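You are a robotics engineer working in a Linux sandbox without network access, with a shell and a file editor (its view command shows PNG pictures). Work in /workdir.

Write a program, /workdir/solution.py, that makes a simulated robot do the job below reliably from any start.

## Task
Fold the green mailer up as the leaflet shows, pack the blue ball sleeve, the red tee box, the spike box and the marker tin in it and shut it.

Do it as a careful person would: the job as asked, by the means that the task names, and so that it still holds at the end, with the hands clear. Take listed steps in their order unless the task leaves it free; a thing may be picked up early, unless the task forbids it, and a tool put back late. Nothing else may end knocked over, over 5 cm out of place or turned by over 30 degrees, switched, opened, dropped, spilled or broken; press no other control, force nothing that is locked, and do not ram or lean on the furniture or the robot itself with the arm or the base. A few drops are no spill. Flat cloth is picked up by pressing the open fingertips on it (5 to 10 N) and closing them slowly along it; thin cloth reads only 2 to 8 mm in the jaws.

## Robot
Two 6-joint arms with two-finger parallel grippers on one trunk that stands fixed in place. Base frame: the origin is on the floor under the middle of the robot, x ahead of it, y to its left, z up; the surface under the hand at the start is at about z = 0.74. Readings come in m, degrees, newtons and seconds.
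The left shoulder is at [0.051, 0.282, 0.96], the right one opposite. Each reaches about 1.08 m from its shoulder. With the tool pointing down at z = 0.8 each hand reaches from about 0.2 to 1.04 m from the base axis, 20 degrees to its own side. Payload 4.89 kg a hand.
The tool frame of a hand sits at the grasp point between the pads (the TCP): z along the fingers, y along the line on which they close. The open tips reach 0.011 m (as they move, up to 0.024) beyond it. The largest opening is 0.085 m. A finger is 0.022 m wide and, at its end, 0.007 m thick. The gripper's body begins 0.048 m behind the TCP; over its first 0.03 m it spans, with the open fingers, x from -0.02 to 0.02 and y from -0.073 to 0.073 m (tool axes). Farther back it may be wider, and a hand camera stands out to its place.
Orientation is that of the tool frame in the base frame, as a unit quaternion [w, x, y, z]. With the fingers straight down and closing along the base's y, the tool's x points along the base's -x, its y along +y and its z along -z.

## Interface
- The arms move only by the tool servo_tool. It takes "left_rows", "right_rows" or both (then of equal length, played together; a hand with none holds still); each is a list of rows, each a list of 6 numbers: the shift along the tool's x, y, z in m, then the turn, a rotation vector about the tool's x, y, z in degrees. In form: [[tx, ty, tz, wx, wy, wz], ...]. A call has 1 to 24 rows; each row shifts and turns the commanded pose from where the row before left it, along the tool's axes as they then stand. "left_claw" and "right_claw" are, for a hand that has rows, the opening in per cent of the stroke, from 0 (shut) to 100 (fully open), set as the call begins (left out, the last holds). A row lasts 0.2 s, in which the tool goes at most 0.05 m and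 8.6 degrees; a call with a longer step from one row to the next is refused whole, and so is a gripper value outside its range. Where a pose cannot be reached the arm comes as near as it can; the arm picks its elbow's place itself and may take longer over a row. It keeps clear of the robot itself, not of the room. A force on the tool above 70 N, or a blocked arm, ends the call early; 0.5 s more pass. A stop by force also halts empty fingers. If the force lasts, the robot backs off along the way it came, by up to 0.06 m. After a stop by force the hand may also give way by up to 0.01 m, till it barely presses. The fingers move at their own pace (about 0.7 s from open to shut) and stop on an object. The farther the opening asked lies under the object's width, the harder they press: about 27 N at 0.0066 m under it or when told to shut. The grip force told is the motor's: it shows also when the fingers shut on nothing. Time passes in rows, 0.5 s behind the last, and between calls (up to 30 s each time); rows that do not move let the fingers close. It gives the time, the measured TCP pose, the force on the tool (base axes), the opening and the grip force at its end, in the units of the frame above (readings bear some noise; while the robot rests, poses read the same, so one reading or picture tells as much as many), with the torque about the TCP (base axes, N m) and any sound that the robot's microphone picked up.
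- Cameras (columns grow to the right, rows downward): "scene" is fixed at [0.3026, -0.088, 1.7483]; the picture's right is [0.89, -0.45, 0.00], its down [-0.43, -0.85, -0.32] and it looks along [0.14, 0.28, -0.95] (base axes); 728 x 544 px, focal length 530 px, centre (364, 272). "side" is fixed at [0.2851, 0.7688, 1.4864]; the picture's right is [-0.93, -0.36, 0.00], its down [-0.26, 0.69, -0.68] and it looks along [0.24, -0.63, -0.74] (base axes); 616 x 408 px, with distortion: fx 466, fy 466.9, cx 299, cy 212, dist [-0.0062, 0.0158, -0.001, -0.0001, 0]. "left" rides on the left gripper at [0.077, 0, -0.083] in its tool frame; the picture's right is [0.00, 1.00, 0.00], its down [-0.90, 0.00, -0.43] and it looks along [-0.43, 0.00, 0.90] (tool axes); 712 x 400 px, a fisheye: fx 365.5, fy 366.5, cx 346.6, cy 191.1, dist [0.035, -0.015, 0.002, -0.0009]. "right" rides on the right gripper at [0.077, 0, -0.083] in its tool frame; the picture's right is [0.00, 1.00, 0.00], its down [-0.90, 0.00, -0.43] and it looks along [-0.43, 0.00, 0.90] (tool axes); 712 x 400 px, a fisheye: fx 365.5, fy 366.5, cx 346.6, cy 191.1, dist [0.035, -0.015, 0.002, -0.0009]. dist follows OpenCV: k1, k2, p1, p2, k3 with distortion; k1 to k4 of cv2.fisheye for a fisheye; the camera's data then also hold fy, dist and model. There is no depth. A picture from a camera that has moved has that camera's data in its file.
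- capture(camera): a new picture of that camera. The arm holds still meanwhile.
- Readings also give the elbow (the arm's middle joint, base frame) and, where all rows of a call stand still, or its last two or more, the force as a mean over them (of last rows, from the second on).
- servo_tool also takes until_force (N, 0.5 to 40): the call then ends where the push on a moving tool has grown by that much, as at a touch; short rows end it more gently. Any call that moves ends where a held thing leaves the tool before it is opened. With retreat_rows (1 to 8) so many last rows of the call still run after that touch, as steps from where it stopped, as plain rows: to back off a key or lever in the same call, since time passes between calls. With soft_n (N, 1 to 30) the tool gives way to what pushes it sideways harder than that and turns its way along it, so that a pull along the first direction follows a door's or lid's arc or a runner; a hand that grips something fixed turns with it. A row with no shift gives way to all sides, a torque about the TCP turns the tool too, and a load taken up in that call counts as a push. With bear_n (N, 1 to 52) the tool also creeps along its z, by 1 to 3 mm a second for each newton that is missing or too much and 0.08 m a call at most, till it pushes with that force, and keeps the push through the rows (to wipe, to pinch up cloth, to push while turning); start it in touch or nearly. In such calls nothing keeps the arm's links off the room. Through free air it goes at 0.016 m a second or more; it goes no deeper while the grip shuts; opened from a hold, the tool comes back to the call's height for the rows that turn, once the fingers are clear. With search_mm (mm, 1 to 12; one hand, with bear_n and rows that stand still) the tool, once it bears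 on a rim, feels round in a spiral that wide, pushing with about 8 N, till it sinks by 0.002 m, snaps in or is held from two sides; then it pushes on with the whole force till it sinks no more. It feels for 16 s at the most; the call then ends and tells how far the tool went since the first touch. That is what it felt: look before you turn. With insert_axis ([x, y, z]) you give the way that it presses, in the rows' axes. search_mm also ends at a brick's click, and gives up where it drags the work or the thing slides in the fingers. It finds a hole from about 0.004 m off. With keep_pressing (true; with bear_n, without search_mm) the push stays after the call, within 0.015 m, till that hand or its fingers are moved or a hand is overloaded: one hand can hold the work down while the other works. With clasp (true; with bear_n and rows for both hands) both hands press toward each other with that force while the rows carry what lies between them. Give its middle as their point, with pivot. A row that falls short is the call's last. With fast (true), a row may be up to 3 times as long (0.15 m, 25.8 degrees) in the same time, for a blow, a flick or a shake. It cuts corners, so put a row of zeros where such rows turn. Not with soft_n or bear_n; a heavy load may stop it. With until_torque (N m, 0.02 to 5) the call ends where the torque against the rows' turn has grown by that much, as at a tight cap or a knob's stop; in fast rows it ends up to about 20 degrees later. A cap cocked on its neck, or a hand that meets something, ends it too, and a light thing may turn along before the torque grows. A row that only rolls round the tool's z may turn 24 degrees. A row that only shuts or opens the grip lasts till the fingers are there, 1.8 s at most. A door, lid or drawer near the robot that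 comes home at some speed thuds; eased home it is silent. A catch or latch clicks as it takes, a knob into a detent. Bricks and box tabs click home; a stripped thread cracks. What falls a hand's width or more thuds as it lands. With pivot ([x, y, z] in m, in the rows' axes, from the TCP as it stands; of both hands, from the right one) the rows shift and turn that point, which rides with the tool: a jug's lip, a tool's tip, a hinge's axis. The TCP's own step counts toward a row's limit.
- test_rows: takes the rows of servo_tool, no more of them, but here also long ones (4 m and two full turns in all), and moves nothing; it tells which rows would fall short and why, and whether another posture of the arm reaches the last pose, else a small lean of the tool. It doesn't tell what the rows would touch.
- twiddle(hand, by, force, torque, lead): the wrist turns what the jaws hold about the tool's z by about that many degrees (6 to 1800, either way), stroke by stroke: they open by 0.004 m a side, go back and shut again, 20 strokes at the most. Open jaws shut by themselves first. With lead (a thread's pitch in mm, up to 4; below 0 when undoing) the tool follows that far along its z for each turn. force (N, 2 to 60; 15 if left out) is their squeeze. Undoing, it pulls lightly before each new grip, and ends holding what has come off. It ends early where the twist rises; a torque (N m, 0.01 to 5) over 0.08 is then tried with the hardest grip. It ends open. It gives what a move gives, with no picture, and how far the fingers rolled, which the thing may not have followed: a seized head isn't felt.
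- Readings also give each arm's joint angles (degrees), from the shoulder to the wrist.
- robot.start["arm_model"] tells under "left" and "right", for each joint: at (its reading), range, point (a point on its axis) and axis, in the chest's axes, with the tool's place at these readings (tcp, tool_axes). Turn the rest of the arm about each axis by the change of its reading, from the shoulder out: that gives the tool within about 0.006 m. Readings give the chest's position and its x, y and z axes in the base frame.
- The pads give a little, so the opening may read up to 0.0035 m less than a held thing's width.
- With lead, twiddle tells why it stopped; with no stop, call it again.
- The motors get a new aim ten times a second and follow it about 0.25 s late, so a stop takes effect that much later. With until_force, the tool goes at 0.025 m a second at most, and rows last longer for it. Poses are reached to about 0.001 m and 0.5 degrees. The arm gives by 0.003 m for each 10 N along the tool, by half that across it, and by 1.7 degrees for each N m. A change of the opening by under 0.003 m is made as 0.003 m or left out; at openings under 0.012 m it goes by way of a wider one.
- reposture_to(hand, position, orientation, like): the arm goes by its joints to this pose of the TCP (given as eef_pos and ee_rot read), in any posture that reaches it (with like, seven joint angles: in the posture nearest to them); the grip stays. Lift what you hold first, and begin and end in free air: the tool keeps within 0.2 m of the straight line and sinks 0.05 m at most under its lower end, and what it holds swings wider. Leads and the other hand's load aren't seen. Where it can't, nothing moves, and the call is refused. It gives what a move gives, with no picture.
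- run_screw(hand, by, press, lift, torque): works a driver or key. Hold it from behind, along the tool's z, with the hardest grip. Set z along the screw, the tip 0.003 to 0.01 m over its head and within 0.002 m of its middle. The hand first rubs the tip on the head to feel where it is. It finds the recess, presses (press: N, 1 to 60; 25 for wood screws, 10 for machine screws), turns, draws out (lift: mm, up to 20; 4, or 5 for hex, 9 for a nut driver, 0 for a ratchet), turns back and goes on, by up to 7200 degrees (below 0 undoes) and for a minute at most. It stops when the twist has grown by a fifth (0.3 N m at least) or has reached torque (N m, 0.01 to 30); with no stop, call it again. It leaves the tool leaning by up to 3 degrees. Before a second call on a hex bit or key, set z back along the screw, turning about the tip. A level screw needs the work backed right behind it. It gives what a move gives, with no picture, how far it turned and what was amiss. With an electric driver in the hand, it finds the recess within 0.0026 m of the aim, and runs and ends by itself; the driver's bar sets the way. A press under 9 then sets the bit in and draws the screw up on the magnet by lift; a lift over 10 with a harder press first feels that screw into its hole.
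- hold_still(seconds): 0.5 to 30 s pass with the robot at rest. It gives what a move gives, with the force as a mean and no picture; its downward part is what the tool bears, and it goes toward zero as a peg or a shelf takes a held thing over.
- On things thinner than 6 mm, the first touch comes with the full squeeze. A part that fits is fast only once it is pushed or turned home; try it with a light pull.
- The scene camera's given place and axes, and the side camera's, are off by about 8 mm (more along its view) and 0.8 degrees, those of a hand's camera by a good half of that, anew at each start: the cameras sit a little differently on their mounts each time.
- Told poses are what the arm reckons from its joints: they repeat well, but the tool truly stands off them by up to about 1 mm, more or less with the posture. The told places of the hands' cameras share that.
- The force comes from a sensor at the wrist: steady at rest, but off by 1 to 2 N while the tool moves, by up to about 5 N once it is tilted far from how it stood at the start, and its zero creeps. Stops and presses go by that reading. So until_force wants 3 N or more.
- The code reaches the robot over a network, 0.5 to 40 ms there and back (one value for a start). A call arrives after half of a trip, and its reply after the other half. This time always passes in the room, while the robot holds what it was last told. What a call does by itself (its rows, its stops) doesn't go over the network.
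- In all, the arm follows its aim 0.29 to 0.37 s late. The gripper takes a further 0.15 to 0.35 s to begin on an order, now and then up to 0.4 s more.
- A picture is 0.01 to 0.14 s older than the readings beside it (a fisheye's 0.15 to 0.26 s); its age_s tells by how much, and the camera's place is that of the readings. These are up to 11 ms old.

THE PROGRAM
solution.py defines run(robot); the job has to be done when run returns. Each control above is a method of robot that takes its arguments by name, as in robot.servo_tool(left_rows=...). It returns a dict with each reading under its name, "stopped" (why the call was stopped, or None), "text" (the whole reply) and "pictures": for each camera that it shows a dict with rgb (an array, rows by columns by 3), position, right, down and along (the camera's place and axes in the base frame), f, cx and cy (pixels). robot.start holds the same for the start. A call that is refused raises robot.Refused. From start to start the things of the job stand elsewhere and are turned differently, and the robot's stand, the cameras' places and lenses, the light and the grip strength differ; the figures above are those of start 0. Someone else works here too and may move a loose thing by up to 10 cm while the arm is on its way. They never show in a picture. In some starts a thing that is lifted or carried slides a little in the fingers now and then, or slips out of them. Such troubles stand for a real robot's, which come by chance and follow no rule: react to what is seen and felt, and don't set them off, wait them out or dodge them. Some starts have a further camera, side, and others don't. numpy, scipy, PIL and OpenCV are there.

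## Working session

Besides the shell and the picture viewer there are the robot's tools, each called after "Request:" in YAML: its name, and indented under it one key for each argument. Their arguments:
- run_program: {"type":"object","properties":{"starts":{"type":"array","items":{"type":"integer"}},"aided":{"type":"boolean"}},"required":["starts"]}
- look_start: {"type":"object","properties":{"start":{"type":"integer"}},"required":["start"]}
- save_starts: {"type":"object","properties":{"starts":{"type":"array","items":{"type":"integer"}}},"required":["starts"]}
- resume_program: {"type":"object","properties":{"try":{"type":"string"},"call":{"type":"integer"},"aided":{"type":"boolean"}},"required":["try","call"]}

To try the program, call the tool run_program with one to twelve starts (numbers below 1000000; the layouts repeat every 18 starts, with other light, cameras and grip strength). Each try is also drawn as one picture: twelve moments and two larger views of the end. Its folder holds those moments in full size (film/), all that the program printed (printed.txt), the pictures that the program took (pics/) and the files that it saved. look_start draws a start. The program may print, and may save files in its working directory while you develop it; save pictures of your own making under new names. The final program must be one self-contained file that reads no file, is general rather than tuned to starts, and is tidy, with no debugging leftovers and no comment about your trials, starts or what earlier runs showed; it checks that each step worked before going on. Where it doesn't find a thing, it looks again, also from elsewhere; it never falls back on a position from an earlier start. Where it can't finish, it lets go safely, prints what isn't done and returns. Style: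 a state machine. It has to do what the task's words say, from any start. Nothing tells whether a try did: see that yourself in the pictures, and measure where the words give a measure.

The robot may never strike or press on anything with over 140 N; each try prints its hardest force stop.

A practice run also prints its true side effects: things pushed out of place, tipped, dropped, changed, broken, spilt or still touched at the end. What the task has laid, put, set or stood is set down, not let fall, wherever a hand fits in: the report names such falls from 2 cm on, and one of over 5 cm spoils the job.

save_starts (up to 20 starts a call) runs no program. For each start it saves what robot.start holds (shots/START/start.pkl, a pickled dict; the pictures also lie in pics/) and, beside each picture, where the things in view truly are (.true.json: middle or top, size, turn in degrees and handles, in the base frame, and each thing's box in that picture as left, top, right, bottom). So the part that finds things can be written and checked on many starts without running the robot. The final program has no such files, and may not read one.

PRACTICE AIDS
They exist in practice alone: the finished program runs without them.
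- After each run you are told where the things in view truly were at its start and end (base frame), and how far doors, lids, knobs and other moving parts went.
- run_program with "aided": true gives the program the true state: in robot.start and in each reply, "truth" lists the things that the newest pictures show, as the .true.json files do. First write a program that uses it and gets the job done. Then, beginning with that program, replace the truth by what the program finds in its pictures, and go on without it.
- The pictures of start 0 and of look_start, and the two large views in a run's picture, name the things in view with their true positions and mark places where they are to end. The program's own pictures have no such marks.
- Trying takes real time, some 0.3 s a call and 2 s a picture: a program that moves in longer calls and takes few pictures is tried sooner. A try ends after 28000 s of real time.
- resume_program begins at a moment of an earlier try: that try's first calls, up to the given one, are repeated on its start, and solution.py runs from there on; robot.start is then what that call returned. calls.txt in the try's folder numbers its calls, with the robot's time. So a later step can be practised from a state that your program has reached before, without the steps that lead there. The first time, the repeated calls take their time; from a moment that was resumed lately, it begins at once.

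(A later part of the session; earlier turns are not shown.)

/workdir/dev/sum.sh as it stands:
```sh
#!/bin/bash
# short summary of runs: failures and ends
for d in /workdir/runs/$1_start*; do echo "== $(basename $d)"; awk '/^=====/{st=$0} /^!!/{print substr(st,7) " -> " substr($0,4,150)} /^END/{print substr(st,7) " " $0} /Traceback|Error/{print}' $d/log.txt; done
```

Request:
run_program:
  starts: [118,120,116,126,127,128,129,130,135]
  aided: true

```text
start 118: the program ran to its end; ended at 837 s after 567 calls; force stops 0; side effects: none; picture: runs/065_start118/film.png
truly, at the start (base frame, m): green mailer middle [0.714, 0.184, 0.741], turned -117.0 degrees; blue ball sleeve middle [0.801, -0.135, 0.772], turned -75.0 degrees; green mailer inside top [0.717, 0.182, 0.743], turned -117.0 degrees; red tee box middle [0.726, -0.155, 0.76], turned -75.0 degrees; spike box middle [0.64, -0.131, 0.762], turned -75.0 degrees; marker tin middle [0.663, -0.219, 0.759], turned -75.0 degrees; prize goods board middle [0.726, -0.155, 0.744], turned -75.0 degrees; green mailer front wall middle [0.634, 0.225, 0.741], turned to 0.0 degrees (shut 90.0, open 0.0); green mailer right front ear middle [0.579, 0.115, 0.741], turned to -0.0 degrees (shut 90.0, open 0.0); green mailer right outer wall middle [0.653, 0.064, 0.741], turned to -0.0 degrees (shut 90.0, open 0.0); green mailer left front ear middle [0.69, 0.334, 0.741], turned to -0.0 degrees (shut 90.0, open 0.0); green mailer right inner wall middle [0.62, -0.001, 0.741], turned to 0.0 degrees (shut 90.0, open 0.0); green mailer back wall middle [0.794, 0.143, 0.741], turned to -0.0 degrees (shut 90.0, open 0.0); green mailer right wall top middle [0.636, 0.031, 0.741], turned to 0.0 degrees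 (shut 90.0, open 0.0); green mailer left outer wall middle [0.774, 0.304, 0.741], turned to -0.0 degrees (shut 90.0, open 0.0); green mailer right back ear middle [0.737, 0.035, 0.741], turned to 0.0 degrees (shut 90.0, open 0.0)
truly, at the end (base frame, m): green mailer middle [0.627, 0.219, 0.741], turned -99.0 degrees; blue ball sleeve middle [0.657, 0.212, 0.766], turned -99.0 degrees; green mailer inside top [0.631, 0.219, 0.743], turned -99.0 degrees; red tee box middle [0.612, 0.255, 0.78], turned -99.0 degrees; spike box middle [0.614, 0.266, 0.756], turned -98.0 degrees; marker tin middle [0.601, 0.196, 0.753], turned -74.0 degrees; green mailer left wall top middle [0.643, 0.316, 0.809], turned to 83.6 degrees (shut 90.0, open 0.0); green mailer right wall top middle [0.611, 0.123, 0.809], turned to 82.0 degrees (shut 90.0, open 0.0); green mailer left outer wall middle [0.643, 0.319, 0.775], turned to 89.6 degrees (shut 90.0, open 0.0); green mailer left lid wing middle [0.643, 0.306, 0.781], turned to 91.8 degrees (shut 90.0, open 0.0); green mailer right outer wall middle [0.61, 0.12, 0.775], turned to 89.6 degrees (shut 90.0, open 0.0); green mailer left inner wall middle [0.642, 0.312, 0.776], turned to 95.7 degrees (shut 90.0, open 0.0); green mailer left front ear middle [0.611, 0.321, 0.774], turned to 89.5 degrees (shut 90.0, open 0.0); green mailer right lid wing middle [0.614, 0.132, 0.781], turned to 91.9 degrees (shut 90.0, open 0.0); green mailer right front ear middle [0.579, 0.128, 0.774], turned to 89.5 degrees (shut 90.0, open 0.0); green mailer right inner wall middle [0.611, 0.127, 0.776], turned to 97.3 degrees (shut 90.0, open 0.0)
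truly, parts that move: green mailer front wall turns from 90 (shut) to 0 (open) degrees: 0 at the start, -0.1 to 147.6 on the way, 89.3 at the end; green mailer right front ear turns from 90 (shut) to 0 (open) degrees: -0 at the start, -27.4 to 159.7 on the way, 89.5 at the end; green mailer right outer wall turns from 90 (shut) to 0 (open) degrees: -0 at the start, -0.2 to 90.4 on the way, 89.6 at the end; green mailer left front ear turns from 90 (shut) to 0 (open) degrees: -0 at the start, -27.4 to 159.4 on the way, 89.5 at the end; green mailer right inner wall turns from 90 (shut) to 0 (open) degrees: 0 at the start, -0.2 to 109.7 on the way, 97.3 at the end; green mailer back wall turns from 90 (shut) to 0 (open) degrees: -0 at the start, -0 to 148.2 on the way, 91 at the end; green mailer right wall top turns from 90 (shut) to 0 (open) degrees: 0 at the start, -0.5 to 92.6 on the way, 82 at the end; green mailer left outer wall turns from 90 (shut) to 0 (open) degrees: -0 at the start, -0.3 to 90 on the way, 89.6 at the end
latch the left wall: the left wall does not close
spike box: the fingers land on the spike box
The mailer is folded, packed and shut.

start 120: the program ran to its end; ended at 434 s after 283 calls; force stops 0; side effects: none; picture: runs/065_start120/film.png
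truly, at the start (base frame, m): green mailer middle [0.408, 0.099, 0.741], turned -85.0 degrees; blue ball sleeve middle [0.39, -0.316, 0.772], turned 127.0 degrees; green mailer inside top [0.412, 0.099, 0.743], turned -85.0 degrees; red tee box middle [0.452, -0.269, 0.76], turned 127.0 degrees; spike box middle [0.541, -0.258, 0.762], turned 127.0 degrees; marker tin middle [0.485, -0.185, 0.759], turned 127.0 degrees; prize goods board middle [0.452, -0.269, 0.744], turned 127.0 degrees; green mailer lid middle [0.586, 0.115, 0.741], turned to -0.0 degrees (shut 90.0, open 0.0); green mailer back wall middle [0.498, 0.107, 0.741], turned to -0.0 degrees (shut 90.0, open 0.0); green mailer left lid wing middle [0.576, 0.228, 0.741], turned to 0.0 degrees (shut 90.0, open 0.0); green mailer left back ear middle [0.486, 0.229, 0.741], turned to 0.0 degrees (shut 90.0, open 0.0); green mailer tuck flap middle [0.671, 0.122, 0.741], turned to -0.0 degrees (shut 90.0, open 0.0); green mailer right lid wing middle [0.596, 0.001, 0.741], turned to 0.0 degrees (shut 90.0, open 0.0); green mailer right back ear middle [0.507, -0.015, 0.741], turned to 0.0 degrees (shut 90.0, open 0.0); green mailer left outer wall middle [0.397, 0.233, 0.741], turned to -0.0 degrees (shut 90.0, open 0.0); mailer leaflet middle [0.833, 0.102, 0.873], turned -76.0 degrees
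truly, at the end (base frame, m): green mailer middle [0.447, 0.202, 0.761], turned -95.0 degrees; blue ball sleeve middle [0.39, -0.316, 0.772], turned 127.0 degrees; green mailer inside top [0.451, 0.202, 0.763], turned -95.0 degrees; red tee box middle [0.452, -0.269, 0.76], turned 127.0 degrees; spike box middle [0.541, -0.258, 0.762], turned 127.0 degrees; marker tin middle [0.485, -0.185, 0.759], turned 127.0 degrees; green mailer right front ear middle [0.401, 0.098, 0.813], turned to 47.9 degrees (shut 90.0, open 0.0); green mailer left lid wing middle [0.557, 0.325, 0.854], turned to 0.0 degrees (shut 90.0, open 0.0); green mailer right lid wing middle [0.539, 0.101, 0.893], turned to 0.1 degrees (shut 90.0, open 0.0); green mailer right back ear middle [0.485, 0.102, 0.817], turned to 72.9 degrees (shut 90.0, open 0.0); green mailer left front ear middle [0.394, 0.332, 0.772], turned to -16.2 degrees (shut 90.0, open 0.0); green mailer right inner wall middle [0.432, 0.007, 0.745], turned to 25.2 degrees (shut 90.0, open 0.0); green mailer right outer wall middle [0.437, 0.074, 0.761], turned to -41.3 degrees (shut 90.0, open 0.0); green mailer left inner wall middle [0.464, 0.407, 0.742], turned to 1.0 degrees (shut 90.0, open 0.0); green mailer left wall top middle [0.461, 0.371, 0.742], turned to 0.8 degrees (shut 90.0, open 0.0); green mailer right wall top middle [0.435, 0.042, 0.743], turned to 12.9 degrees (shut 90.0, open 0.0)
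truly, parts that move: green mailer lid turns from 90 (shut) to 0 (open) degrees: -0 at the start, -26.7 to 13.7 on the way, 1.6 at the end; green mailer back wall turns from 90 (shut) to 0 (open) degrees: -0 at the start, -0 to 149.2 on the way, 68.7 at the end; green mailer left lid wing turns from 90 (shut) to 0 (open) degrees: 0 at the start, 0 to 0.1 on the way, 0 at the end; green mailer left back ear turns from 90 (shut) to 0 (open) degrees: 0 at the start, -44.8 to 162.6 on the way, 95.8 at the end; green mailer tuck flap turns from 90 (shut) to 0 (open) degrees: -0 at the start, -37.8 to 2.7 on the way, 1.5 at the end; green mailer right lid wing turns from 90 (shut) to 0 (open) degrees: 0 at the start, 0 to 0.2 on the way, 0.1 at the end; green mailer right back ear turns from 90 (shut) to 0 (open) degrees: 0 at the start, -31.8 to 124.4 on the way, 72.9 at the end; green mailer left outer wall turns from 90 (shut) to 0 (open) degrees: -0 at the start, -0 to 20.8 on the way, 8.1 at the end
fold the left back ear: the mailer has been moved
fold the right front ear: the mailer has been moved
square the walls: a wall leans outward
square the walls: a wall leans outward

start 116: the program ran to its end; ended at 758 s after 500 calls; force stops 0; side effects: none; picture: runs/065_start116/film.png
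truly, at the start (base frame, m): green mailer middle [0.457, 0.269, 0.741], turned -91.0 degrees; blue ball sleeve middle [0.569, -0.134, 0.772], turned -97.0 degrees; green mailer inside top [0.461, 0.269, 0.743], turned -91.0 degrees; red tee box middle [0.491, -0.124, 0.76], turned -97.0 degrees; spike box middle [0.421, -0.07, 0.762], turned -97.0 degrees; marker tin middle [0.409, -0.16, 0.759], turned -97.0 degrees; green mailer left lid wing middle [0.637, 0.38, 0.741], turned to 0.0 degrees (shut 90.0, open 0.0); green mailer left back ear middle [0.547, 0.39, 0.741], turned to 0.0 degrees (shut 90.0, open 0.0); green mailer lid middle [0.635, 0.266, 0.741], turned to -0.0 degrees (shut 90.0, open 0.0); green mailer tuck flap middle [0.72, 0.265, 0.741], turned to -0.0 degrees (shut 90.0, open 0.0); mailer leaflet middle [0.884, 0.245, 0.873], turned -101.0 degrees; prize goods board middle [0.491, -0.124, 0.744], turned -97.0 degrees; green mailer back wall middle [0.547, 0.268, 0.741], turned to -0.0 degrees (shut 90.0, open 0.0); green mailer left wall top middle [0.46, 0.44, 0.741], turned to 0.0 degrees (shut 90.0, open 0.0); green mailer left inner wall middle [0.46, 0.477, 0.741], turned to 0.0 degrees (shut 90.0, open 0.0); green mailer left outer wall middle [0.459, 0.404, 0.741], turned to -0.0 degrees (shut 90.0, open 0.0)
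truly, at the end (base frame, m): green mailer middle [0.477, 0.276, 0.741], turned -130.0 degrees; blue ball sleeve middle [0.501, 0.255, 0.766], turned -130.0 degrees; green mailer inside top [0.48, 0.274, 0.743], turned -130.0 degrees; red tee box middle [0.482, 0.315, 0.78], turned -129.0 degrees; spike box middle [0.491, 0.323, 0.756], turned -128.0 degrees; marker tin middle [0.443, 0.27, 0.753], turned -102.0 degrees; green mailer right lid wing middle [0.465, 0.172, 0.869], turned to 93.2 degrees (shut 90.0, open 0.0); green mailer left lid wing middle [0.611, 0.314, 0.858], turned to 0.0 degrees (shut 90.0, open 0.0); green mailer right wall top middle [0.414, 0.201, 0.809], turned to 86.2 degrees (shut 90.0, open 0.0); green mailer left wall top middle [0.539, 0.352, 0.809], turned to 80.9 degrees (shut 90.0, open 0.0); green mailer right outer wall middle [0.412, 0.199, 0.775], turned to 89.6 degrees (shut 90.0, open 0.0); green mailer left outer wall middle [0.541, 0.354, 0.775], turned to 89.7 degrees (shut 90.0, open 0.0); green mailer right front ear middle [0.39, 0.221, 0.774], turned to 89.5 degrees (shut 90.0, open 0.0); green mailer right inner wall middle [0.417, 0.204, 0.776], turned to 93.2 degrees (shut 90.0, open 0.0); green mailer left front ear middle [0.515, 0.372, 0.774], turned to 89.5 degrees (shut 90.0, open 0.0); green mailer left inner wall middle [0.537, 0.349, 0.777], turned to 98.4 degrees (shut 90.0, open 0.0)
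truly, parts that move: green mailer left lid wing turns from 90 (shut) to 0 (open) degrees: 0 at the start, 0 to 0.1 on the way, 0 at the end; green mailer left back ear turns from 90 (shut) to 0 (open) degrees: 0 at the start, -14.8 to 149.8 on the way, 89.5 at the end; green mailer lid turns from 90 (shut) to 0 (open) degrees: -0 at the start, -47.7 to 10.7 on the way, -25.1 at the end; green mailer tuck flap turns from 90 (shut) to 0 (open) degrees: -0 at the start, -38.3 to 94 on the way, 52.1 at the end; green mailer back wall turns from 90 (shut) to 0 (open) degrees: -0 at the start, -0 to 149.4 on the way, 90 at the end; green mailer left wall top turns from 90 (shut) to 0 (open) degrees: 0 at the start, -0.4 to 91.5 on the way, 80.9 at the end; green mailer left inner wall turns from 90 (shut) to 0 (open) degrees: 0 at the start, -0.1 to 110.5 on the way, 98.4 at the end; green mailer left outer wall turns from 90 (shut) to 0 (open) degrees: -0 at the start, -0.5 to 90 on the way, 89.7 at the end
fold the left wing: a pose is out of reach
fold the left wing: a pose is out of reach
fold the left wing: a pose is out of reach
fold the left wing: a pose is out of reach

start 126: the program ran to its end; ended at 671 s after 469 calls; force stops 0; side effects: marker tin was let fall 4 cm into its place; picture: runs/065_start126/film.png
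truly, at the start (base frame, m): green mailer middle [0.405, 0.245, 0.741], turned -118.0 degrees; blue ball sleeve middle [0.54, -0.038, 0.772], turned -6.0 degrees; green mailer inside top [0.408, 0.243, 0.743], turned -118.0 degrees; red tee box middle [0.531, -0.115, 0.76], turned -6.0 degrees; spike box middle [0.478, -0.187, 0.762], turned -6.0 degrees; marker tin middle [0.568, -0.197, 0.759], turned -6.0 degrees; prize goods board middle [0.531, -0.115, 0.744], turned -6.0 degrees; green mailer left lid wing middle [0.616, 0.263, 0.741], turned to 0.0 degrees (shut 90.0, open 0.0); mailer leaflet middle [0.903, 0.221, 0.873], turned -99.0 degrees; green mailer left back ear middle [0.54, 0.312, 0.741], turned to 0.0 degrees (shut 90.0, open 0.0); green mailer lid middle [0.563, 0.162, 0.741], turned to -0.0 degrees (shut 90.0, open 0.0); green mailer tuck flap middle [0.638, 0.122, 0.741], turned to -0.0 degrees (shut 90.0, open 0.0); green mailer back wall middle [0.484, 0.203, 0.741], turned to -0.0 degrees (shut 90.0, open 0.0); green mailer left wall top middle [0.484, 0.396, 0.741], turned to 0.0 degrees (shut 90.0, open 0.0); green mailer left outer wall middle [0.467, 0.364, 0.741], turned to -0.0 degrees (shut 90.0, open 0.0); green mailer left inner wall middle [0.501, 0.428, 0.741], turned to 0.0 degrees (shut 90.0, open 0.0)
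truly, at the end (base frame, m): green mailer middle [0.466, 0.258, 0.741], turned -123.0 degrees; blue ball sleeve middle [0.493, 0.241, 0.766], turned 57.0 degrees; green mailer inside top [0.469, 0.255, 0.743], turned -123.0 degrees; red tee box middle [0.531, -0.115, 0.76], turned -6.0 degrees; spike box middle [0.47, 0.306, 0.756], turned -122.0 degrees; marker tin middle [0.548, -0.237, 0.756], turned 17.0 degrees; green mailer left lid wing middle [0.597, 0.309, 0.858], turned to 0.0 degrees (shut 90.0, open 0.0); green mailer right lid wing middle [0.473, 0.117, 0.858], turned to -0.2 degrees (shut 90.0, open 0.0); green mailer left wall top middle [0.518, 0.34, 0.809], turned to 79.7 degrees (shut 90.0, open 0.0); green mailer right wall top middle [0.413, 0.175, 0.809], turned to 82.1 degrees (shut 90.0, open 0.0); green mailer left outer wall middle [0.52, 0.342, 0.775], turned to 89.7 degrees (shut 90.0, open 0.0); green mailer right outer wall middle [0.411, 0.173, 0.775], turned to 89.6 degrees (shut 90.0, open 0.0); green mailer left inner wall middle [0.516, 0.336, 0.777], turned to 99.6 degrees (shut 90.0, open 0.0); green mailer left front ear middle [0.492, 0.357, 0.774], turned to 89.5 degrees (shut 90.0, open 0.0); green mailer right front ear middle [0.386, 0.193, 0.774], turned to 89.5 degrees (shut 90.0, open 0.0); green mailer right inner wall middle [0.415, 0.179, 0.776], turned to 97.2 degrees (shut 90.0, open 0.0)
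truly, parts that move: green mailer left lid wing turns from 90 (shut) to 0 (open) degrees: 0 at the start, 0 to 0.1 on the way, 0 at the end; green mailer left back ear turns from 90 (shut) to 0 (open) degrees: 0 at the start, -14.1 to 152.6 on the way, 89.5 at the end; green mailer lid turns from 90 (shut) to 0 (open) degrees: -0 at the start, -47.2 to 10.7 on the way, -25.8 at the end; green mailer tuck flap turns from 90 (shut) to 0 (open) degrees: -0 at the start, -38.7 to 93.2 on the way, 53.6 at the end; green mailer back wall turns from 90 (shut) to 0 (open) degrees: -0 at the start, -0 to 149 on the way, 89 at the end; green mailer left wall top turns from 90 (shut) to 0 (open) degrees: 0 at the start, -0.5 to 86.6 on the way, 79.7 at the end; green mailer left outer wall turns from 90 (shut) to 0 (open) degrees: -0 at the start, -0.3 to 90.1 on the way, 89.7 at the end; green mailer left inner wall turns from 90 (shut) to 0 (open) degrees: 0 at the start, -0.1 to 109.6 on the way, 99.6 at the end
open the lid: a pose is out of reach
ball sleeve: the grip slipped
marker tin: the grip slipped
marker tin: the marker tin is no longer there

start 127: the program ran to its end; ended at 744 s after 475 calls; force stops 0; side effects: none; picture: runs/065_start127/film.png
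truly, at the start (base frame, m): green mailer middle [0.414, 0.267, 0.741], turned -76.0 degrees; blue ball sleeve middle [0.357, -0.177, 0.772], turned 96.0 degrees; green mailer inside top [0.418, 0.268, 0.743], turned -76.0 degrees; red tee box middle [0.434, -0.168, 0.76], turned 96.0 degrees; spike box middle [0.516, -0.205, 0.762], turned 96.0 degrees; marker tin middle [0.506, -0.114, 0.759], turned 96.0 degrees; mailer leaflet middle [0.864, 0.252, 0.873], turned -87.0 degrees; green mailer tuck flap middle [0.669, 0.331, 0.741], turned to -0.0 degrees (shut 90.0, open 0.0); green mailer right lid wing middle [0.615, 0.199, 0.741], turned to 0.0 degrees (shut 90.0, open 0.0); green mailer lid middle [0.587, 0.31, 0.741], turned to -0.0 degrees (shut 90.0, open 0.0); green mailer back wall middle [0.501, 0.289, 0.741], turned to -0.0 degrees (shut 90.0, open 0.0); green mailer right back ear middle [0.53, 0.17, 0.741], turned to 0.0 degrees (shut 90.0, open 0.0); green mailer left lid wing middle [0.559, 0.421, 0.741], turned to 0.0 degrees (shut 90.0, open 0.0); green mailer left back ear middle [0.47, 0.407, 0.741], turned to 0.0 degrees (shut 90.0, open 0.0); green mailer right outer wall middle [0.447, 0.136, 0.741], turned to -0.0 degrees (shut 90.0, open 0.0); green mailer right wall top middle [0.456, 0.101, 0.741], turned to 0.0 degrees (shut 90.0, open 0.0)
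truly, at the end (base frame, m): green mailer middle [0.46, 0.215, 0.741], turned -121.0 degrees; blue ball sleeve middle [0.357, -0.177, 0.772], turned 96.0 degrees; green mailer inside top [0.463, 0.213, 0.743], turned -121.0 degrees; red tee box middle [0.434, -0.168, 0.76], turned 96.0 degrees; spike box middle [0.516, -0.205, 0.762], turned 96.0 degrees; marker tin middle [0.506, -0.114, 0.759], turned 96.0 degrees; green mailer right lid wing middle [0.45, 0.088, 0.863], turned to 0.1 degrees (shut 90.0, open 0.0); green mailer left lid wing middle [0.567, 0.284, 0.863], turned to 0.0 degrees (shut 90.0, open 0.0); green mailer left wall top middle [0.534, 0.339, 0.796], turned to 43.0 degrees (shut 90.0, open 0.0); green mailer left inner wall middle [0.518, 0.312, 0.811], turned to 67.4 degrees (shut 90.0, open 0.0); green mailer right wall top middle [0.41, 0.131, 0.809], turned to 80.6 degrees (shut 90.0, open 0.0); green mailer left outer wall middle [0.523, 0.321, 0.767], turned to 49.3 degrees (shut 90.0, open 0.0); green mailer right outer wall middle [0.408, 0.129, 0.775], turned to 89.7 degrees (shut 90.0, open 0.0); green mailer right inner wall middle [0.412, 0.135, 0.777], turned to 98.7 degrees (shut 90.0, open 0.0); green mailer right front ear middle [0.382, 0.148, 0.774], turned to 89.5 degrees (shut 90.0, open 0.0); green mailer left front ear middle [0.483, 0.315, 0.774], turned to 88.9 degrees (shut 90.0, open 0.0)
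truly, parts that move: green mailer tuck flap turns from 90 (shut) to 0 (open) degrees: -0 at the start, -38.5 to 3 on the way, 2.1 at the end; green mailer right lid wing turns from 90 (shut) to 0 (open) degrees: 0 at the start, 0 to 0.3 on the way, 0.1 at the end; green mailer lid turns from 90 (shut) to 0 (open) degrees: -0 at the start, -25.7 to 10.8 on the way, 1 at the end; green mailer back wall turns from 90 (shut) to 0 (open) degrees: -0 at the start, -0 to 149.2 on the way, 89.3 at the end; green mailer right back ear turns from 90 (shut) to 0 (open) degrees: 0 at the start, -31.8 to 153.6 on the way, 89.5 at the end; green mailer left lid wing turns from 90 (shut) to 0 (open) degrees: 0 at the start, 0 to 0.1 on the way, 0 at the end; green mailer left back ear turns from 90 (shut) to 0 (open) degrees: 0 at the start, -14.5 to 153.2 on the way, 88.8 at the end; green mailer right outer wall turns from 90 (shut) to 0 (open) degrees: -0 at the start, -0.1 to 90.4 on the way, 89.7 at the end
latch the left wall: the tabs of the left wall do not click home
latch the left wall: the tabs of the left wall do not click home
latch the left wall: the tabs of the left wall do not click home
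latch the left wall: the tabs of the left wall do not click home

start 128: the program ran to its end; ended at 840 s after 562 calls; force stops 2, the hardest at 70 N; side effects: none; picture: runs/065_start128/film.png
truly, at the start (base frame, m): green mailer middle [0.414, 0.206, 0.741], turned -100.0 degrees; blue ball sleeve middle [0.503, -0.124, 0.772], turned -77.0 degrees; green mailer inside top [0.418, 0.205, 0.743], turned -100.0 degrees; red tee box middle [0.427, -0.142, 0.76], turned -77.0 degrees; spike box middle [0.342, -0.116, 0.762], turned -77.0 degrees; marker tin middle [0.363, -0.204, 0.759], turned -77.0 degrees; green mailer left lid wing middle [0.61, 0.287, 0.741], turned to 0.0 degrees (shut 90.0, open 0.0); green mailer left back ear middle [0.523, 0.311, 0.741], turned to 0.0 degrees (shut 90.0, open 0.0); green mailer lid middle [0.59, 0.174, 0.741], turned to -0.0 degrees (shut 90.0, open 0.0); green mailer back wall middle [0.503, 0.19, 0.741], turned to -0.0 degrees (shut 90.0, open 0.0); green mailer tuck flap middle [0.673, 0.16, 0.741], turned to -0.0 degrees (shut 90.0, open 0.0); green mailer left outer wall middle [0.438, 0.338, 0.741], turned to -0.0 degrees (shut 90.0, open 0.0); mailer leaflet middle [0.836, 0.23, 0.873], turned -76.0 degrees; green mailer left wall top middle [0.444, 0.374, 0.741], turned to 0.0 degrees (shut 90.0, open 0.0); prize goods board middle [0.427, -0.142, 0.744], turned -77.0 degrees; green mailer left inner wall middle [0.45, 0.41, 0.741], turned to 0.0 degrees (shut 90.0, open 0.0)
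truly, at the end (base frame, m): green mailer middle [0.463, 0.229, 0.741], turned -99.0 degrees; blue ball sleeve middle [0.493, 0.224, 0.766], turned -99.0 degrees; green mailer inside top [0.467, 0.228, 0.743], turned -99.0 degrees; red tee box middle [0.451, 0.27, 0.78], turned -99.0 degrees; spike box middle [0.448, 0.278, 0.756], turned -98.0 degrees; marker tin middle [0.439, 0.206, 0.753], turned -76.0 degrees; green mailer left wall top middle [0.479, 0.325, 0.809], turned to 87.7 degrees (shut 90.0, open 0.0); green mailer right wall top middle [0.448, 0.132, 0.809], turned to 81.5 degrees (shut 90.0, open 0.0); green mailer left outer wall middle [0.479, 0.329, 0.775], turned to 89.6 degrees (shut 90.0, open 0.0); green mailer right outer wall middle [0.447, 0.129, 0.775], turned to 89.6 degrees (shut 90.0, open 0.0); green mailer left lid wing middle [0.479, 0.316, 0.781], turned to 93.3 degrees (shut 90.0, open 0.0); green mailer right front ear middle [0.416, 0.138, 0.774], turned to 89.5 degrees (shut 90.0, open 0.0); green mailer left front ear middle [0.448, 0.33, 0.774], turned to 89.5 degrees (shut 90.0, open 0.0); green mailer right lid wing middle [0.45, 0.141, 0.781], turned to 91.8 degrees (shut 90.0, open 0.0); green mailer left inner wall middle [0.478, 0.322, 0.776], turned to 91.7 degrees (shut 90.0, open 0.0); green mailer right inner wall middle [0.448, 0.136, 0.777], turned to 97.8 degrees (shut 90.0, open 0.0)
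truly, parts that move: green mailer left lid wing turns from 90 (shut) to 0 (open) degrees: 0 at the start, 0 to 156.9 on the way, 93.3 at the end; green mailer left back ear turns from 90 (shut) to 0 (open) degrees: 0 at the start, -13.7 to 153.8 on the way, 89.5 at the end; green mailer lid turns from 90 (shut) to 0 (open) degrees: -0 at the start, -46.9 to 91.3 on the way, 91.3 at the end; green mailer back wall turns from 90 (shut) to 0 (open) degrees: -0 at the start, -0 to 148.8 on the way, 91.1 at the end; green mailer tuck flap turns from 90 (shut) to 0 (open) degrees: -0 at the start, -38.5 to 125 on the way, 88.3 at the end; green mailer left outer wall turns from 90 (shut) to 0 (open) degrees: -0 at the start, -0.4 to 90.4 on the way, 89.6 at the end; green mailer left wall top turns from 90 (shut) to 0 (open) degrees: 0 at the start, -0.5 to 99.6 on the way, 87.7 at the end; green mailer left inner wall turns from 90 (shut) to 0 (open) degrees: 0 at the start, -0.1 to 99 on the way, 91.7 at the end
latch the right wall: stopped in row 2 (left hand): the force on the tool passed its limit at 70 N (the readings are from after the stop); the commanded pose is now the measured one
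while recovering: stopped in row 5 (left hand): the force on the tool passed its limit at 70 N (the readings are from after the stop); the commanded pose is now the measured one
while recovering: the mailer has been moved
spike box: the fingers land on the spike box
The mailer is folded, packed and shut.

start 129: the program ran to its end; ended at 766 s after 499 calls; force stops 0; side effects: none; picture: runs/065_start129/film.png
truly, at the start (base frame, m): green mailer middle [0.351, 0.211, 0.741], turned -108.0 degrees; blue ball sleeve middle [0.539, -0.109, 0.772], turned -82.0 degrees; green mailer inside top [0.355, 0.209, 0.743], turned -108.0 degrees; red tee box middle [0.462, -0.12, 0.76], turned -82.0 degrees; spike box middle [0.38, -0.085, 0.762], turned -82.0 degrees; marker tin middle [0.392, -0.176, 0.759], turned -82.0 degrees; green mailer left lid wing middle [0.556, 0.263, 0.741], turned to 0.0 degrees (shut 90.0, open 0.0); green mailer left back ear middle [0.474, 0.299, 0.741], turned to 0.0 degrees (shut 90.0, open 0.0); green mailer lid middle [0.52, 0.154, 0.741], turned to -0.0 degrees (shut 90.0, open 0.0); green mailer tuck flap middle [0.601, 0.128, 0.741], turned to -0.0 degrees (shut 90.0, open 0.0); green mailer back wall middle [0.436, 0.182, 0.741], turned to -0.0 degrees (shut 90.0, open 0.0); green mailer left wall top middle [0.405, 0.373, 0.741], turned to 0.0 degrees (shut 90.0, open 0.0); green mailer left outer wall middle [0.393, 0.338, 0.741], turned to -0.0 degrees (shut 90.0, open 0.0); green mailer left inner wall middle [0.416, 0.408, 0.741], turned to 0.0 degrees (shut 90.0, open 0.0); mailer leaflet middle [0.879, 0.145, 0.873], turned -91.0 degrees; prize goods board middle [0.462, -0.12, 0.744],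 turned -82.0 degrees
truly, at the end (base frame, m): green mailer middle [0.464, 0.257, 0.741], turned -123.0 degrees; blue ball sleeve middle [0.491, 0.241, 0.766], turned -123.0 degrees; green mailer inside top [0.468, 0.255, 0.743], turned -123.0 degrees; red tee box middle [0.466, 0.299, 0.78], turned -123.0 degrees; spike box middle [0.473, 0.306, 0.756], turned -122.0 degrees; marker tin middle [0.434, 0.246, 0.753], turned -82.0 degrees; green mailer left wall top middle [0.518, 0.339, 0.809], turned to 80.4 degrees (shut 90.0, open 0.0); green mailer right wall top middle [0.411, 0.175, 0.809], turned to 84.5 degrees (shut 90.0, open 0.0); green mailer left outer wall middle [0.52, 0.342, 0.775], turned to 89.7 degrees (shut 90.0, open 0.0); green mailer right outer wall middle [0.409, 0.172, 0.775], turned to 89.6 degrees (shut 90.0, open 0.0); green mailer left lid wing middle [0.514, 0.33, 0.781], turned to 92.4 degrees (shut 90.0, open 0.0); green mailer left front ear middle [0.491, 0.356, 0.774], turned to 89.5 degrees (shut 90.0, open 0.0); green mailer left inner wall middle [0.516, 0.336, 0.777], turned to 98.9 degrees (shut 90.0, open 0.0); green mailer right lid wing middle [0.417, 0.182, 0.781], turned to 92.4 degrees (shut 90.0, open 0.0); green mailer right front ear middle [0.384, 0.193, 0.774], turned to 89.5 degrees (shut 90.0, open 0.0); green mailer right inner wall middle [0.413, 0.178, 0.776], turned to 94.8 degrees (shut 90.0, open 0.0)
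truly, parts that move: green mailer left lid wing turns from 90 (shut) to 0 (open) degrees: 0 at the start, 0 to 156 on the way, 92.4 at the end; green mailer left back ear turns from 90 (shut) to 0 (open) degrees: 0 at the start, -16 to 152.8 on the way, 89.5 at the end; green mailer lid turns from 90 (shut) to 0 (open) degrees: -0 at the start, -47.4 to 91.4 on the way, 91.4 at the end; green mailer tuck flap turns from 90 (shut) to 0 (open) degrees: -0 at the start, -38.3 to 116 on the way, 88.2 at the end; green mailer back wall turns from 90 (shut) to 0 (open) degrees: -0 at the start, -0 to 149.9 on the way, 91 at the end; green mailer left wall top turns from 90 (shut) to 0 (open) degrees: 0 at the start, -0.6 to 82.1 on the way, 80.4 at the end; green mailer left outer wall turns from 90 (shut) to 0 (open) degrees: -0 at the start, -0.6 to 90.3 on the way, 89.7 at the end; green mailer left inner wall turns from 90 (shut) to 0 (open) degrees: 0 at the start, -0.1 to 109.6 on the way, 98.9 at the end
The mailer is folded, packed and shut.

start 130: the program ran to its end; ended at 725 s after 491 calls; force stops 2, the hardest at 70 N; side effects: none; picture: runs/065_start130/film.png
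truly, at the start (base frame, m): green mailer middle [0.429, 0.252, 0.741], turned -90.0 degrees; blue ball sleeve middle [0.549, -0.045, 0.772], turned -19.0 degrees; green mailer inside top [0.433, 0.252, 0.743], turned -90.0 degrees; red tee box middle [0.524, -0.119, 0.76], turned -19.0 degrees; spike box middle [0.457, -0.178, 0.762], turned -19.0 degrees; marker tin middle [0.543, -0.207, 0.759], turned -19.0 degrees; prize goods board middle [0.524, -0.119, 0.744], turned -19.0 degrees; mailer leaflet middle [0.863, 0.317, 0.873], turned -69.0 degrees; green mailer left lid wing middle [0.607, 0.367, 0.741], turned to 0.0 degrees (shut 90.0, open 0.0); green mailer tuck flap middle [0.692, 0.253, 0.741], turned to -0.0 degrees (shut 90.0, open 0.0); green mailer lid middle [0.608, 0.253, 0.741], turned to -0.0 degrees (shut 90.0, open 0.0); green mailer right inner wall middle [0.43, 0.044, 0.741], turned to 0.0 degrees (shut 90.0, open 0.0); green mailer left back ear middle [0.517, 0.375, 0.741], turned to 0.0 degrees (shut 90.0, open 0.0); green mailer right wall top middle [0.43, 0.081, 0.741], turned to 0.0 degrees (shut 90.0, open 0.0); green mailer back wall middle [0.519, 0.252, 0.741], turned to -0.0 degrees (shut 90.0, open 0.0); green mailer right back ear middle [0.518, 0.13, 0.741], turned to 0.0 degrees (shut 90.0, open 0.0)
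truly, at the end (base frame, m): green mailer middle [0.437, 0.189, 0.741], turned -132.0 degrees; blue ball sleeve middle [0.462, 0.169, 0.766], turned 48.0 degrees; green mailer inside top [0.44, 0.186, 0.743], turned -132.0 degrees; red tee box middle [0.524, -0.119, 0.76], turned -19.0 degrees; spike box middle [0.482, -0.16, 0.762], turned -20.0 degrees; marker tin middle [0.543, -0.207, 0.759], turned -19.0 degrees; green mailer right lid wing middle [0.42, 0.05, 0.858], turned to 0.3 degrees (shut 90.0, open 0.0); green mailer left lid wing middle [0.573, 0.219, 0.858], turned to 0.0 degrees (shut 90.0, open 0.0); green mailer right wall top middle [0.371, 0.116, 0.809], turned to 84.7 degrees (shut 90.0, open 0.0); green mailer left wall top middle [0.502, 0.261, 0.809], turned to 79.8 degrees (shut 90.0, open 0.0); green mailer right outer wall middle [0.369, 0.114, 0.775], turned to 89.6 degrees (shut 90.0, open 0.0); green mailer left outer wall middle [0.504, 0.264, 0.775], turned to 89.7 degrees (shut 90.0, open 0.0); green mailer right front ear middle [0.348, 0.138, 0.774], turned to 89.5 degrees (shut 90.0, open 0.0); green mailer right inner wall middle [0.374, 0.119, 0.776], turned to 94.7 degrees (shut 90.0, open 0.0); green mailer left front ear middle [0.478, 0.283, 0.774], turned to 89.5 degrees (shut 90.0, open 0.0); green mailer left inner wall middle [0.499, 0.258, 0.777], turned to 99.5 degrees (shut 90.0, open 0.0)
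truly, parts that move: green mailer left lid wing turns from 90 (shut) to 0 (open) degrees: 0 at the start, 0 to 0.1 on the way, 0 at the end; green mailer tuck flap turns from 90 (shut) to 0 (open) degrees: -0 at the start, -38.5 to 93.5 on the way, 52.8 at the end; green mailer lid turns from 90 (shut) to 0 (open) degrees: -0 at the start, -45.9 to 10.7 on the way, -24.1 at the end; green mailer right inner wall turns from 90 (shut) to 0 (open) degrees: 0 at the start, -0.1 to 108.2 on the way, 94.7 at the end; green mailer left back ear turns from 90 (shut) to 0 (open) degrees: 0 at the start, -13.4 to 150.7 on the way, 89.5 at the end; green mailer right wall top turns from 90 (shut) to 0 (open) degrees: 0 at the start, -0.7 to 98.1 on the way, 84.7 at the end; green mailer back wall turns from 90 (shut) to 0 (open) degrees: -0 at the start, -0 to 148.6 on the way, 89 at the end; green mailer right back ear turns from 90 (shut) to 0 (open) degrees: 0 at the start, -29.2 to 155.5 on the way, 89.5 at the end
place the blank: stopped in row 7 (left hand): the force on the tool passed its limit at 70 N (the readings are from after the stop); the commanded pose is now the measured one
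while recovering: the mailer has been moved
place the blank: stopped in row 8 (left hand): the force on the tool passed its limit at 70 N (the readings are from after the stop); the commanded pose is now the measured one
latch the right wall: the right wall does not close
spike box: the fingers land on the spike box

start 135: the program ran to its end; ended at 950 s after 617 calls; force stops 0; side effects: none; picture: runs/065_start135/film.png
truly, at the start (base frame, m): green mailer middle [0.772, 0.101, 0.741], turned -166.0 degrees; blue ball sleeve middle [0.442, -0.01, 0.772], turned 36.0 degrees; green mailer inside top [0.773, 0.097, 0.743], turned -166.0 degrees; red tee box middle [0.488, -0.073, 0.76], turned 36.0 degrees; spike box middle [0.498, -0.161, 0.762], turned 36.0 degrees; marker tin middle [0.571, -0.107, 0.759], turned 36.0 degrees; green mailer right front ear middle [0.631, 0.156, 0.741], turned to -0.0 degrees (shut 90.0, open 0.0); green mailer right inner wall middle [0.571, 0.049, 0.741], turned to 0.0 degrees (shut 90.0, open 0.0); green mailer right wall top middle [0.606, 0.058, 0.741], turned to 0.0 degrees (shut 90.0, open 0.0); green mailer right outer wall middle [0.641, 0.067, 0.741], turned to -0.0 degrees (shut 90.0, open 0.0); green mailer front wall middle [0.749, 0.188, 0.741], turned to 0.0 degrees (shut 90.0, open 0.0); green mailer right back ear middle [0.675, -0.016, 0.741], turned to 0.0 degrees (shut 90.0, open 0.0); prize goods board middle [0.488, -0.073, 0.744], turned 36.0 degrees; green mailer right lid wing middle [0.706, -0.101, 0.741], turned to 0.0 degrees (shut 90.0, open 0.0); green mailer back wall middle [0.794, 0.013, 0.741], turned to -0.0 degrees (shut 90.0, open 0.0); green mailer left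 front ear middle [0.868, 0.217, 0.741], turned to -0.0 degrees (shut 90.0, open 0.0)
truly, at the end (base frame, m): green mailer middle [0.665, 0.058, 0.741], turned -92.0 degrees; blue ball sleeve middle [0.696, 0.058, 0.766], turned 88.0 degrees; green mailer inside top [0.669, 0.058, 0.743], turned -92.0 degrees; red tee box middle [0.645, 0.092, 0.78], turned 90.0 degrees; spike box middle [0.644, 0.106, 0.756], turned -90.0 degrees; marker tin middle [0.643, 0.035, 0.753], turned 36.0 degrees; green mailer right wall top middle [0.663, -0.039, 0.809], turned to 85.4 degrees (shut 90.0, open 0.0); green mailer left wall top middle [0.668, 0.156, 0.809], turned to 82.3 degrees (shut 90.0, open 0.0); green mailer right outer wall middle [0.662, -0.043, 0.775], turned to 89.6 degrees (shut 90.0, open 0.0); green mailer right front ear middle [0.631, -0.039, 0.774], turned to 89.5 degrees (shut 90.0, open 0.0); green mailer left outer wall middle [0.668, 0.159, 0.775], turned to 89.6 degrees (shut 90.0, open 0.0); green mailer right lid wing middle [0.664, -0.03, 0.781], turned to 94.1 degrees (shut 90.0, open 0.0); green mailer right inner wall middle [0.663, -0.036, 0.776], turned to 93.9 degrees (shut 90.0, open 0.0); green mailer left lid wing middle [0.669, 0.146, 0.781], turned to 93.0 degrees (shut 90.0, open 0.0); green mailer left front ear middle [0.636, 0.157, 0.774], turned to 89.5 degrees (shut 90.0, open 0.0); green mailer left inner wall middle [0.668, 0.152, 0.776], turned to 97.1 degrees (shut 90.0, open 0.0)
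truly, parts that move: green mailer right front ear turns from 90 (shut) to 0 (open) degrees: -0 at the start, -27.8 to 163.5 on the way, 89.5 at the end; green mailer right inner wall turns from 90 (shut) to 0 (open) degrees: 0 at the start, -0.1 to 109.5 on the way, 93.9 at the end; green mailer right wall top turns from 90 (shut) to 0 (open) degrees: 0 at the start, -0.5 to 99.1 on the way, 85.4 at the end; green mailer right outer wall turns from 90 (shut) to 0 (open) degrees: -0 at the start, -0 to 90.4 on the way, 89.6 at the end; green mailer front wall turns from 90 (shut) to 0 (open) degrees: 0 at the start, 0 to 148.2 on the way, 89.3 at the end; green mailer right back ear turns from 90 (shut) to 0 (open) degrees: 0 at the start, -12.2 to 154.9 on the way, 89.5 at the end; green mailer right lid wing turns from 90 (shut) to 0 (open) degrees: 0 at the start, -1.5 to 158.2 on the way, 94.1 at the end; green mailer back wall turns from 90 (shut) to 0 (open) degrees: -0 at the start, -0 to 148 on the way, 91 at the end
raise the back wall: a pose is out of reach
latch the right wall: the right wall does not close
The mailer is folded, packed and shut.
```

```bash
cd /workdir; dev/sum.sh 065
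```

```text
== 065_start116
fold the left wing #432 t670 -> fold the left wing: a pose is out of reach
fold the left wing #449 t691 -> fold the left wing: a pose is out of reach
fold the left wing #466 t714 -> fold the left wing: a pose is out of reach
fold the left wing #483 t736 -> fold the left wing: a pose is out of reach
place the tray #500 t758 END t758
== 065_start118
latch the left wall #278 t421 -> latch the left wall: the left wall does not close
spike box #408 t618 -> spike box: the fingers land on the spike box
seat the lid #558 t823 -> The mailer is folded, packed and shut.
seat the lid #558 t823 END t837
== 065_start120
fold the left back ear #128 t174 -> fold the left back ear: the mailer has been moved
fold the right front ear #206 t322 -> fold the right front ear: the mailer has been moved
square the walls #239 t371 -> square the walls: a wall leans outward
square the walls #261 t401 -> square the walls: a wall leans outward
place the tray #283 t434 END t434
== 065_start126
open the lid #312 t473 -> open the lid: a pose is out of reach
ball sleeve #344 t526 -> ball sleeve: the grip slipped
marker tin #433 t631 -> marker tin: the grip slipped
marker tin #453 t654 -> marker tin: the marker tin is no longer there
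place the tray #469 t671 END t671
== 065_start127
latch the left wall #291 t445 -> latch the left wall: the tabs of the left wall do not click home
latch the left wall #343 t529 -> latch the left wall: the tabs of the left wall do not click home
latch the left wall #393 t613 -> latch the left wall: the tabs of the left wall do not click home
latch the left wall #443 t695 -> latch the left wall: the tabs of the left wall do not click home
place the tray #475 t744 END t744
== 065_start128
latch the right wall #229 t355 -> latch the right wall: stopped in row 2 (left hand): the force on the tool passed its limit at 70 N (the readings are from after the stop); the command
RECOVER latch the right wall -> while recovering: stopped in row 5 (left hand): the force on the tool passed its limit at 70 N (the readings are from after the stop); the commanded p
RECOVER latch the right wall -> while recovering: the mailer has been moved
spike box #403 t619 -> spike box: the fingers land on the spike box
seat the lid #553 t825 -> The mailer is folded, packed and shut.
seat the lid #553 t825 END t840
== 065_start129
seat the lid #490 t751 -> The mailer is folded, packed and shut.
seat the lid #490 t751 END t765
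== 065_start130
place the blank #15 t13 -> place the blank: stopped in row 7 (left hand): the force on the tool passed its limit at 70 N (the readings are from after the stop); the commanded po
RECOVER place the blank -> while recovering: the mailer has been moved
place the blank #43 t45 -> place the blank: stopped in row 8 (left hand): the force on the tool passed its limit at 70 N (the readings are from after the stop); the commanded po
latch the right wall #288 t425 -> latch the right wall: the right wall does not close
spike box #473 t708 -> spike box: the fingers land on the spike box
place the tray #491 t725 END t725
== 065_start135
raise the back wall #96 t125 -> raise the back wall: a pose is out of reach
latch the right wall #276 t442 -> latch the right wall: the right wall does not close
seat the lid #608 t936 -> The mailer is folded, packed and shut.
seat the lid #608 t936 END t950
```

```bash
cd /workdir; ls; wc -l src/*; cat dev/mk.sh; cat dev/sum.sh
```

```text
__pycache__
dev
pics
runs
shots
solution.py
src
start0
v
   92 src/p0_head.py
  111 src/p1_model.py
   63 src/p2_arms.py
  221 src/p3_vision.py
  174 src/p4_prizes.py
  143 src/p5_hands.py
  540 src/p6_steps.py
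   83 src/p7_plan.py
  285 src/p8_job.py
 1712 total
#!/bin/bash
# usage: mk.sh "TRUTH=1; STOP='x'" [extra files]
cd /workdir; o="$1"; shift
cat src/p[0-8]*.py dev/shim.py > solution.py; echo "TRUTH=0; STOP=None; MAXFAIL=99; RESUME=None; DUMP_PUT=0" >> solution.py; echo "$o" >> solution.py
for f in "$@"; do cat $f >> solution.py; done
python3 -m py_compile solution.py
#!/bin/bash
# short summary of runs: failures and ends
for d in /workdir/runs/$1_start*; do echo "== $(basename $d)"; awk '/^=====/{st=$0} /^!!/{print substr(st,7) " -> " substr($0,4,150)} /^END/{print substr(st,7) " " $0} /Traceback|Error/{print}' $d/log.txt; done
```

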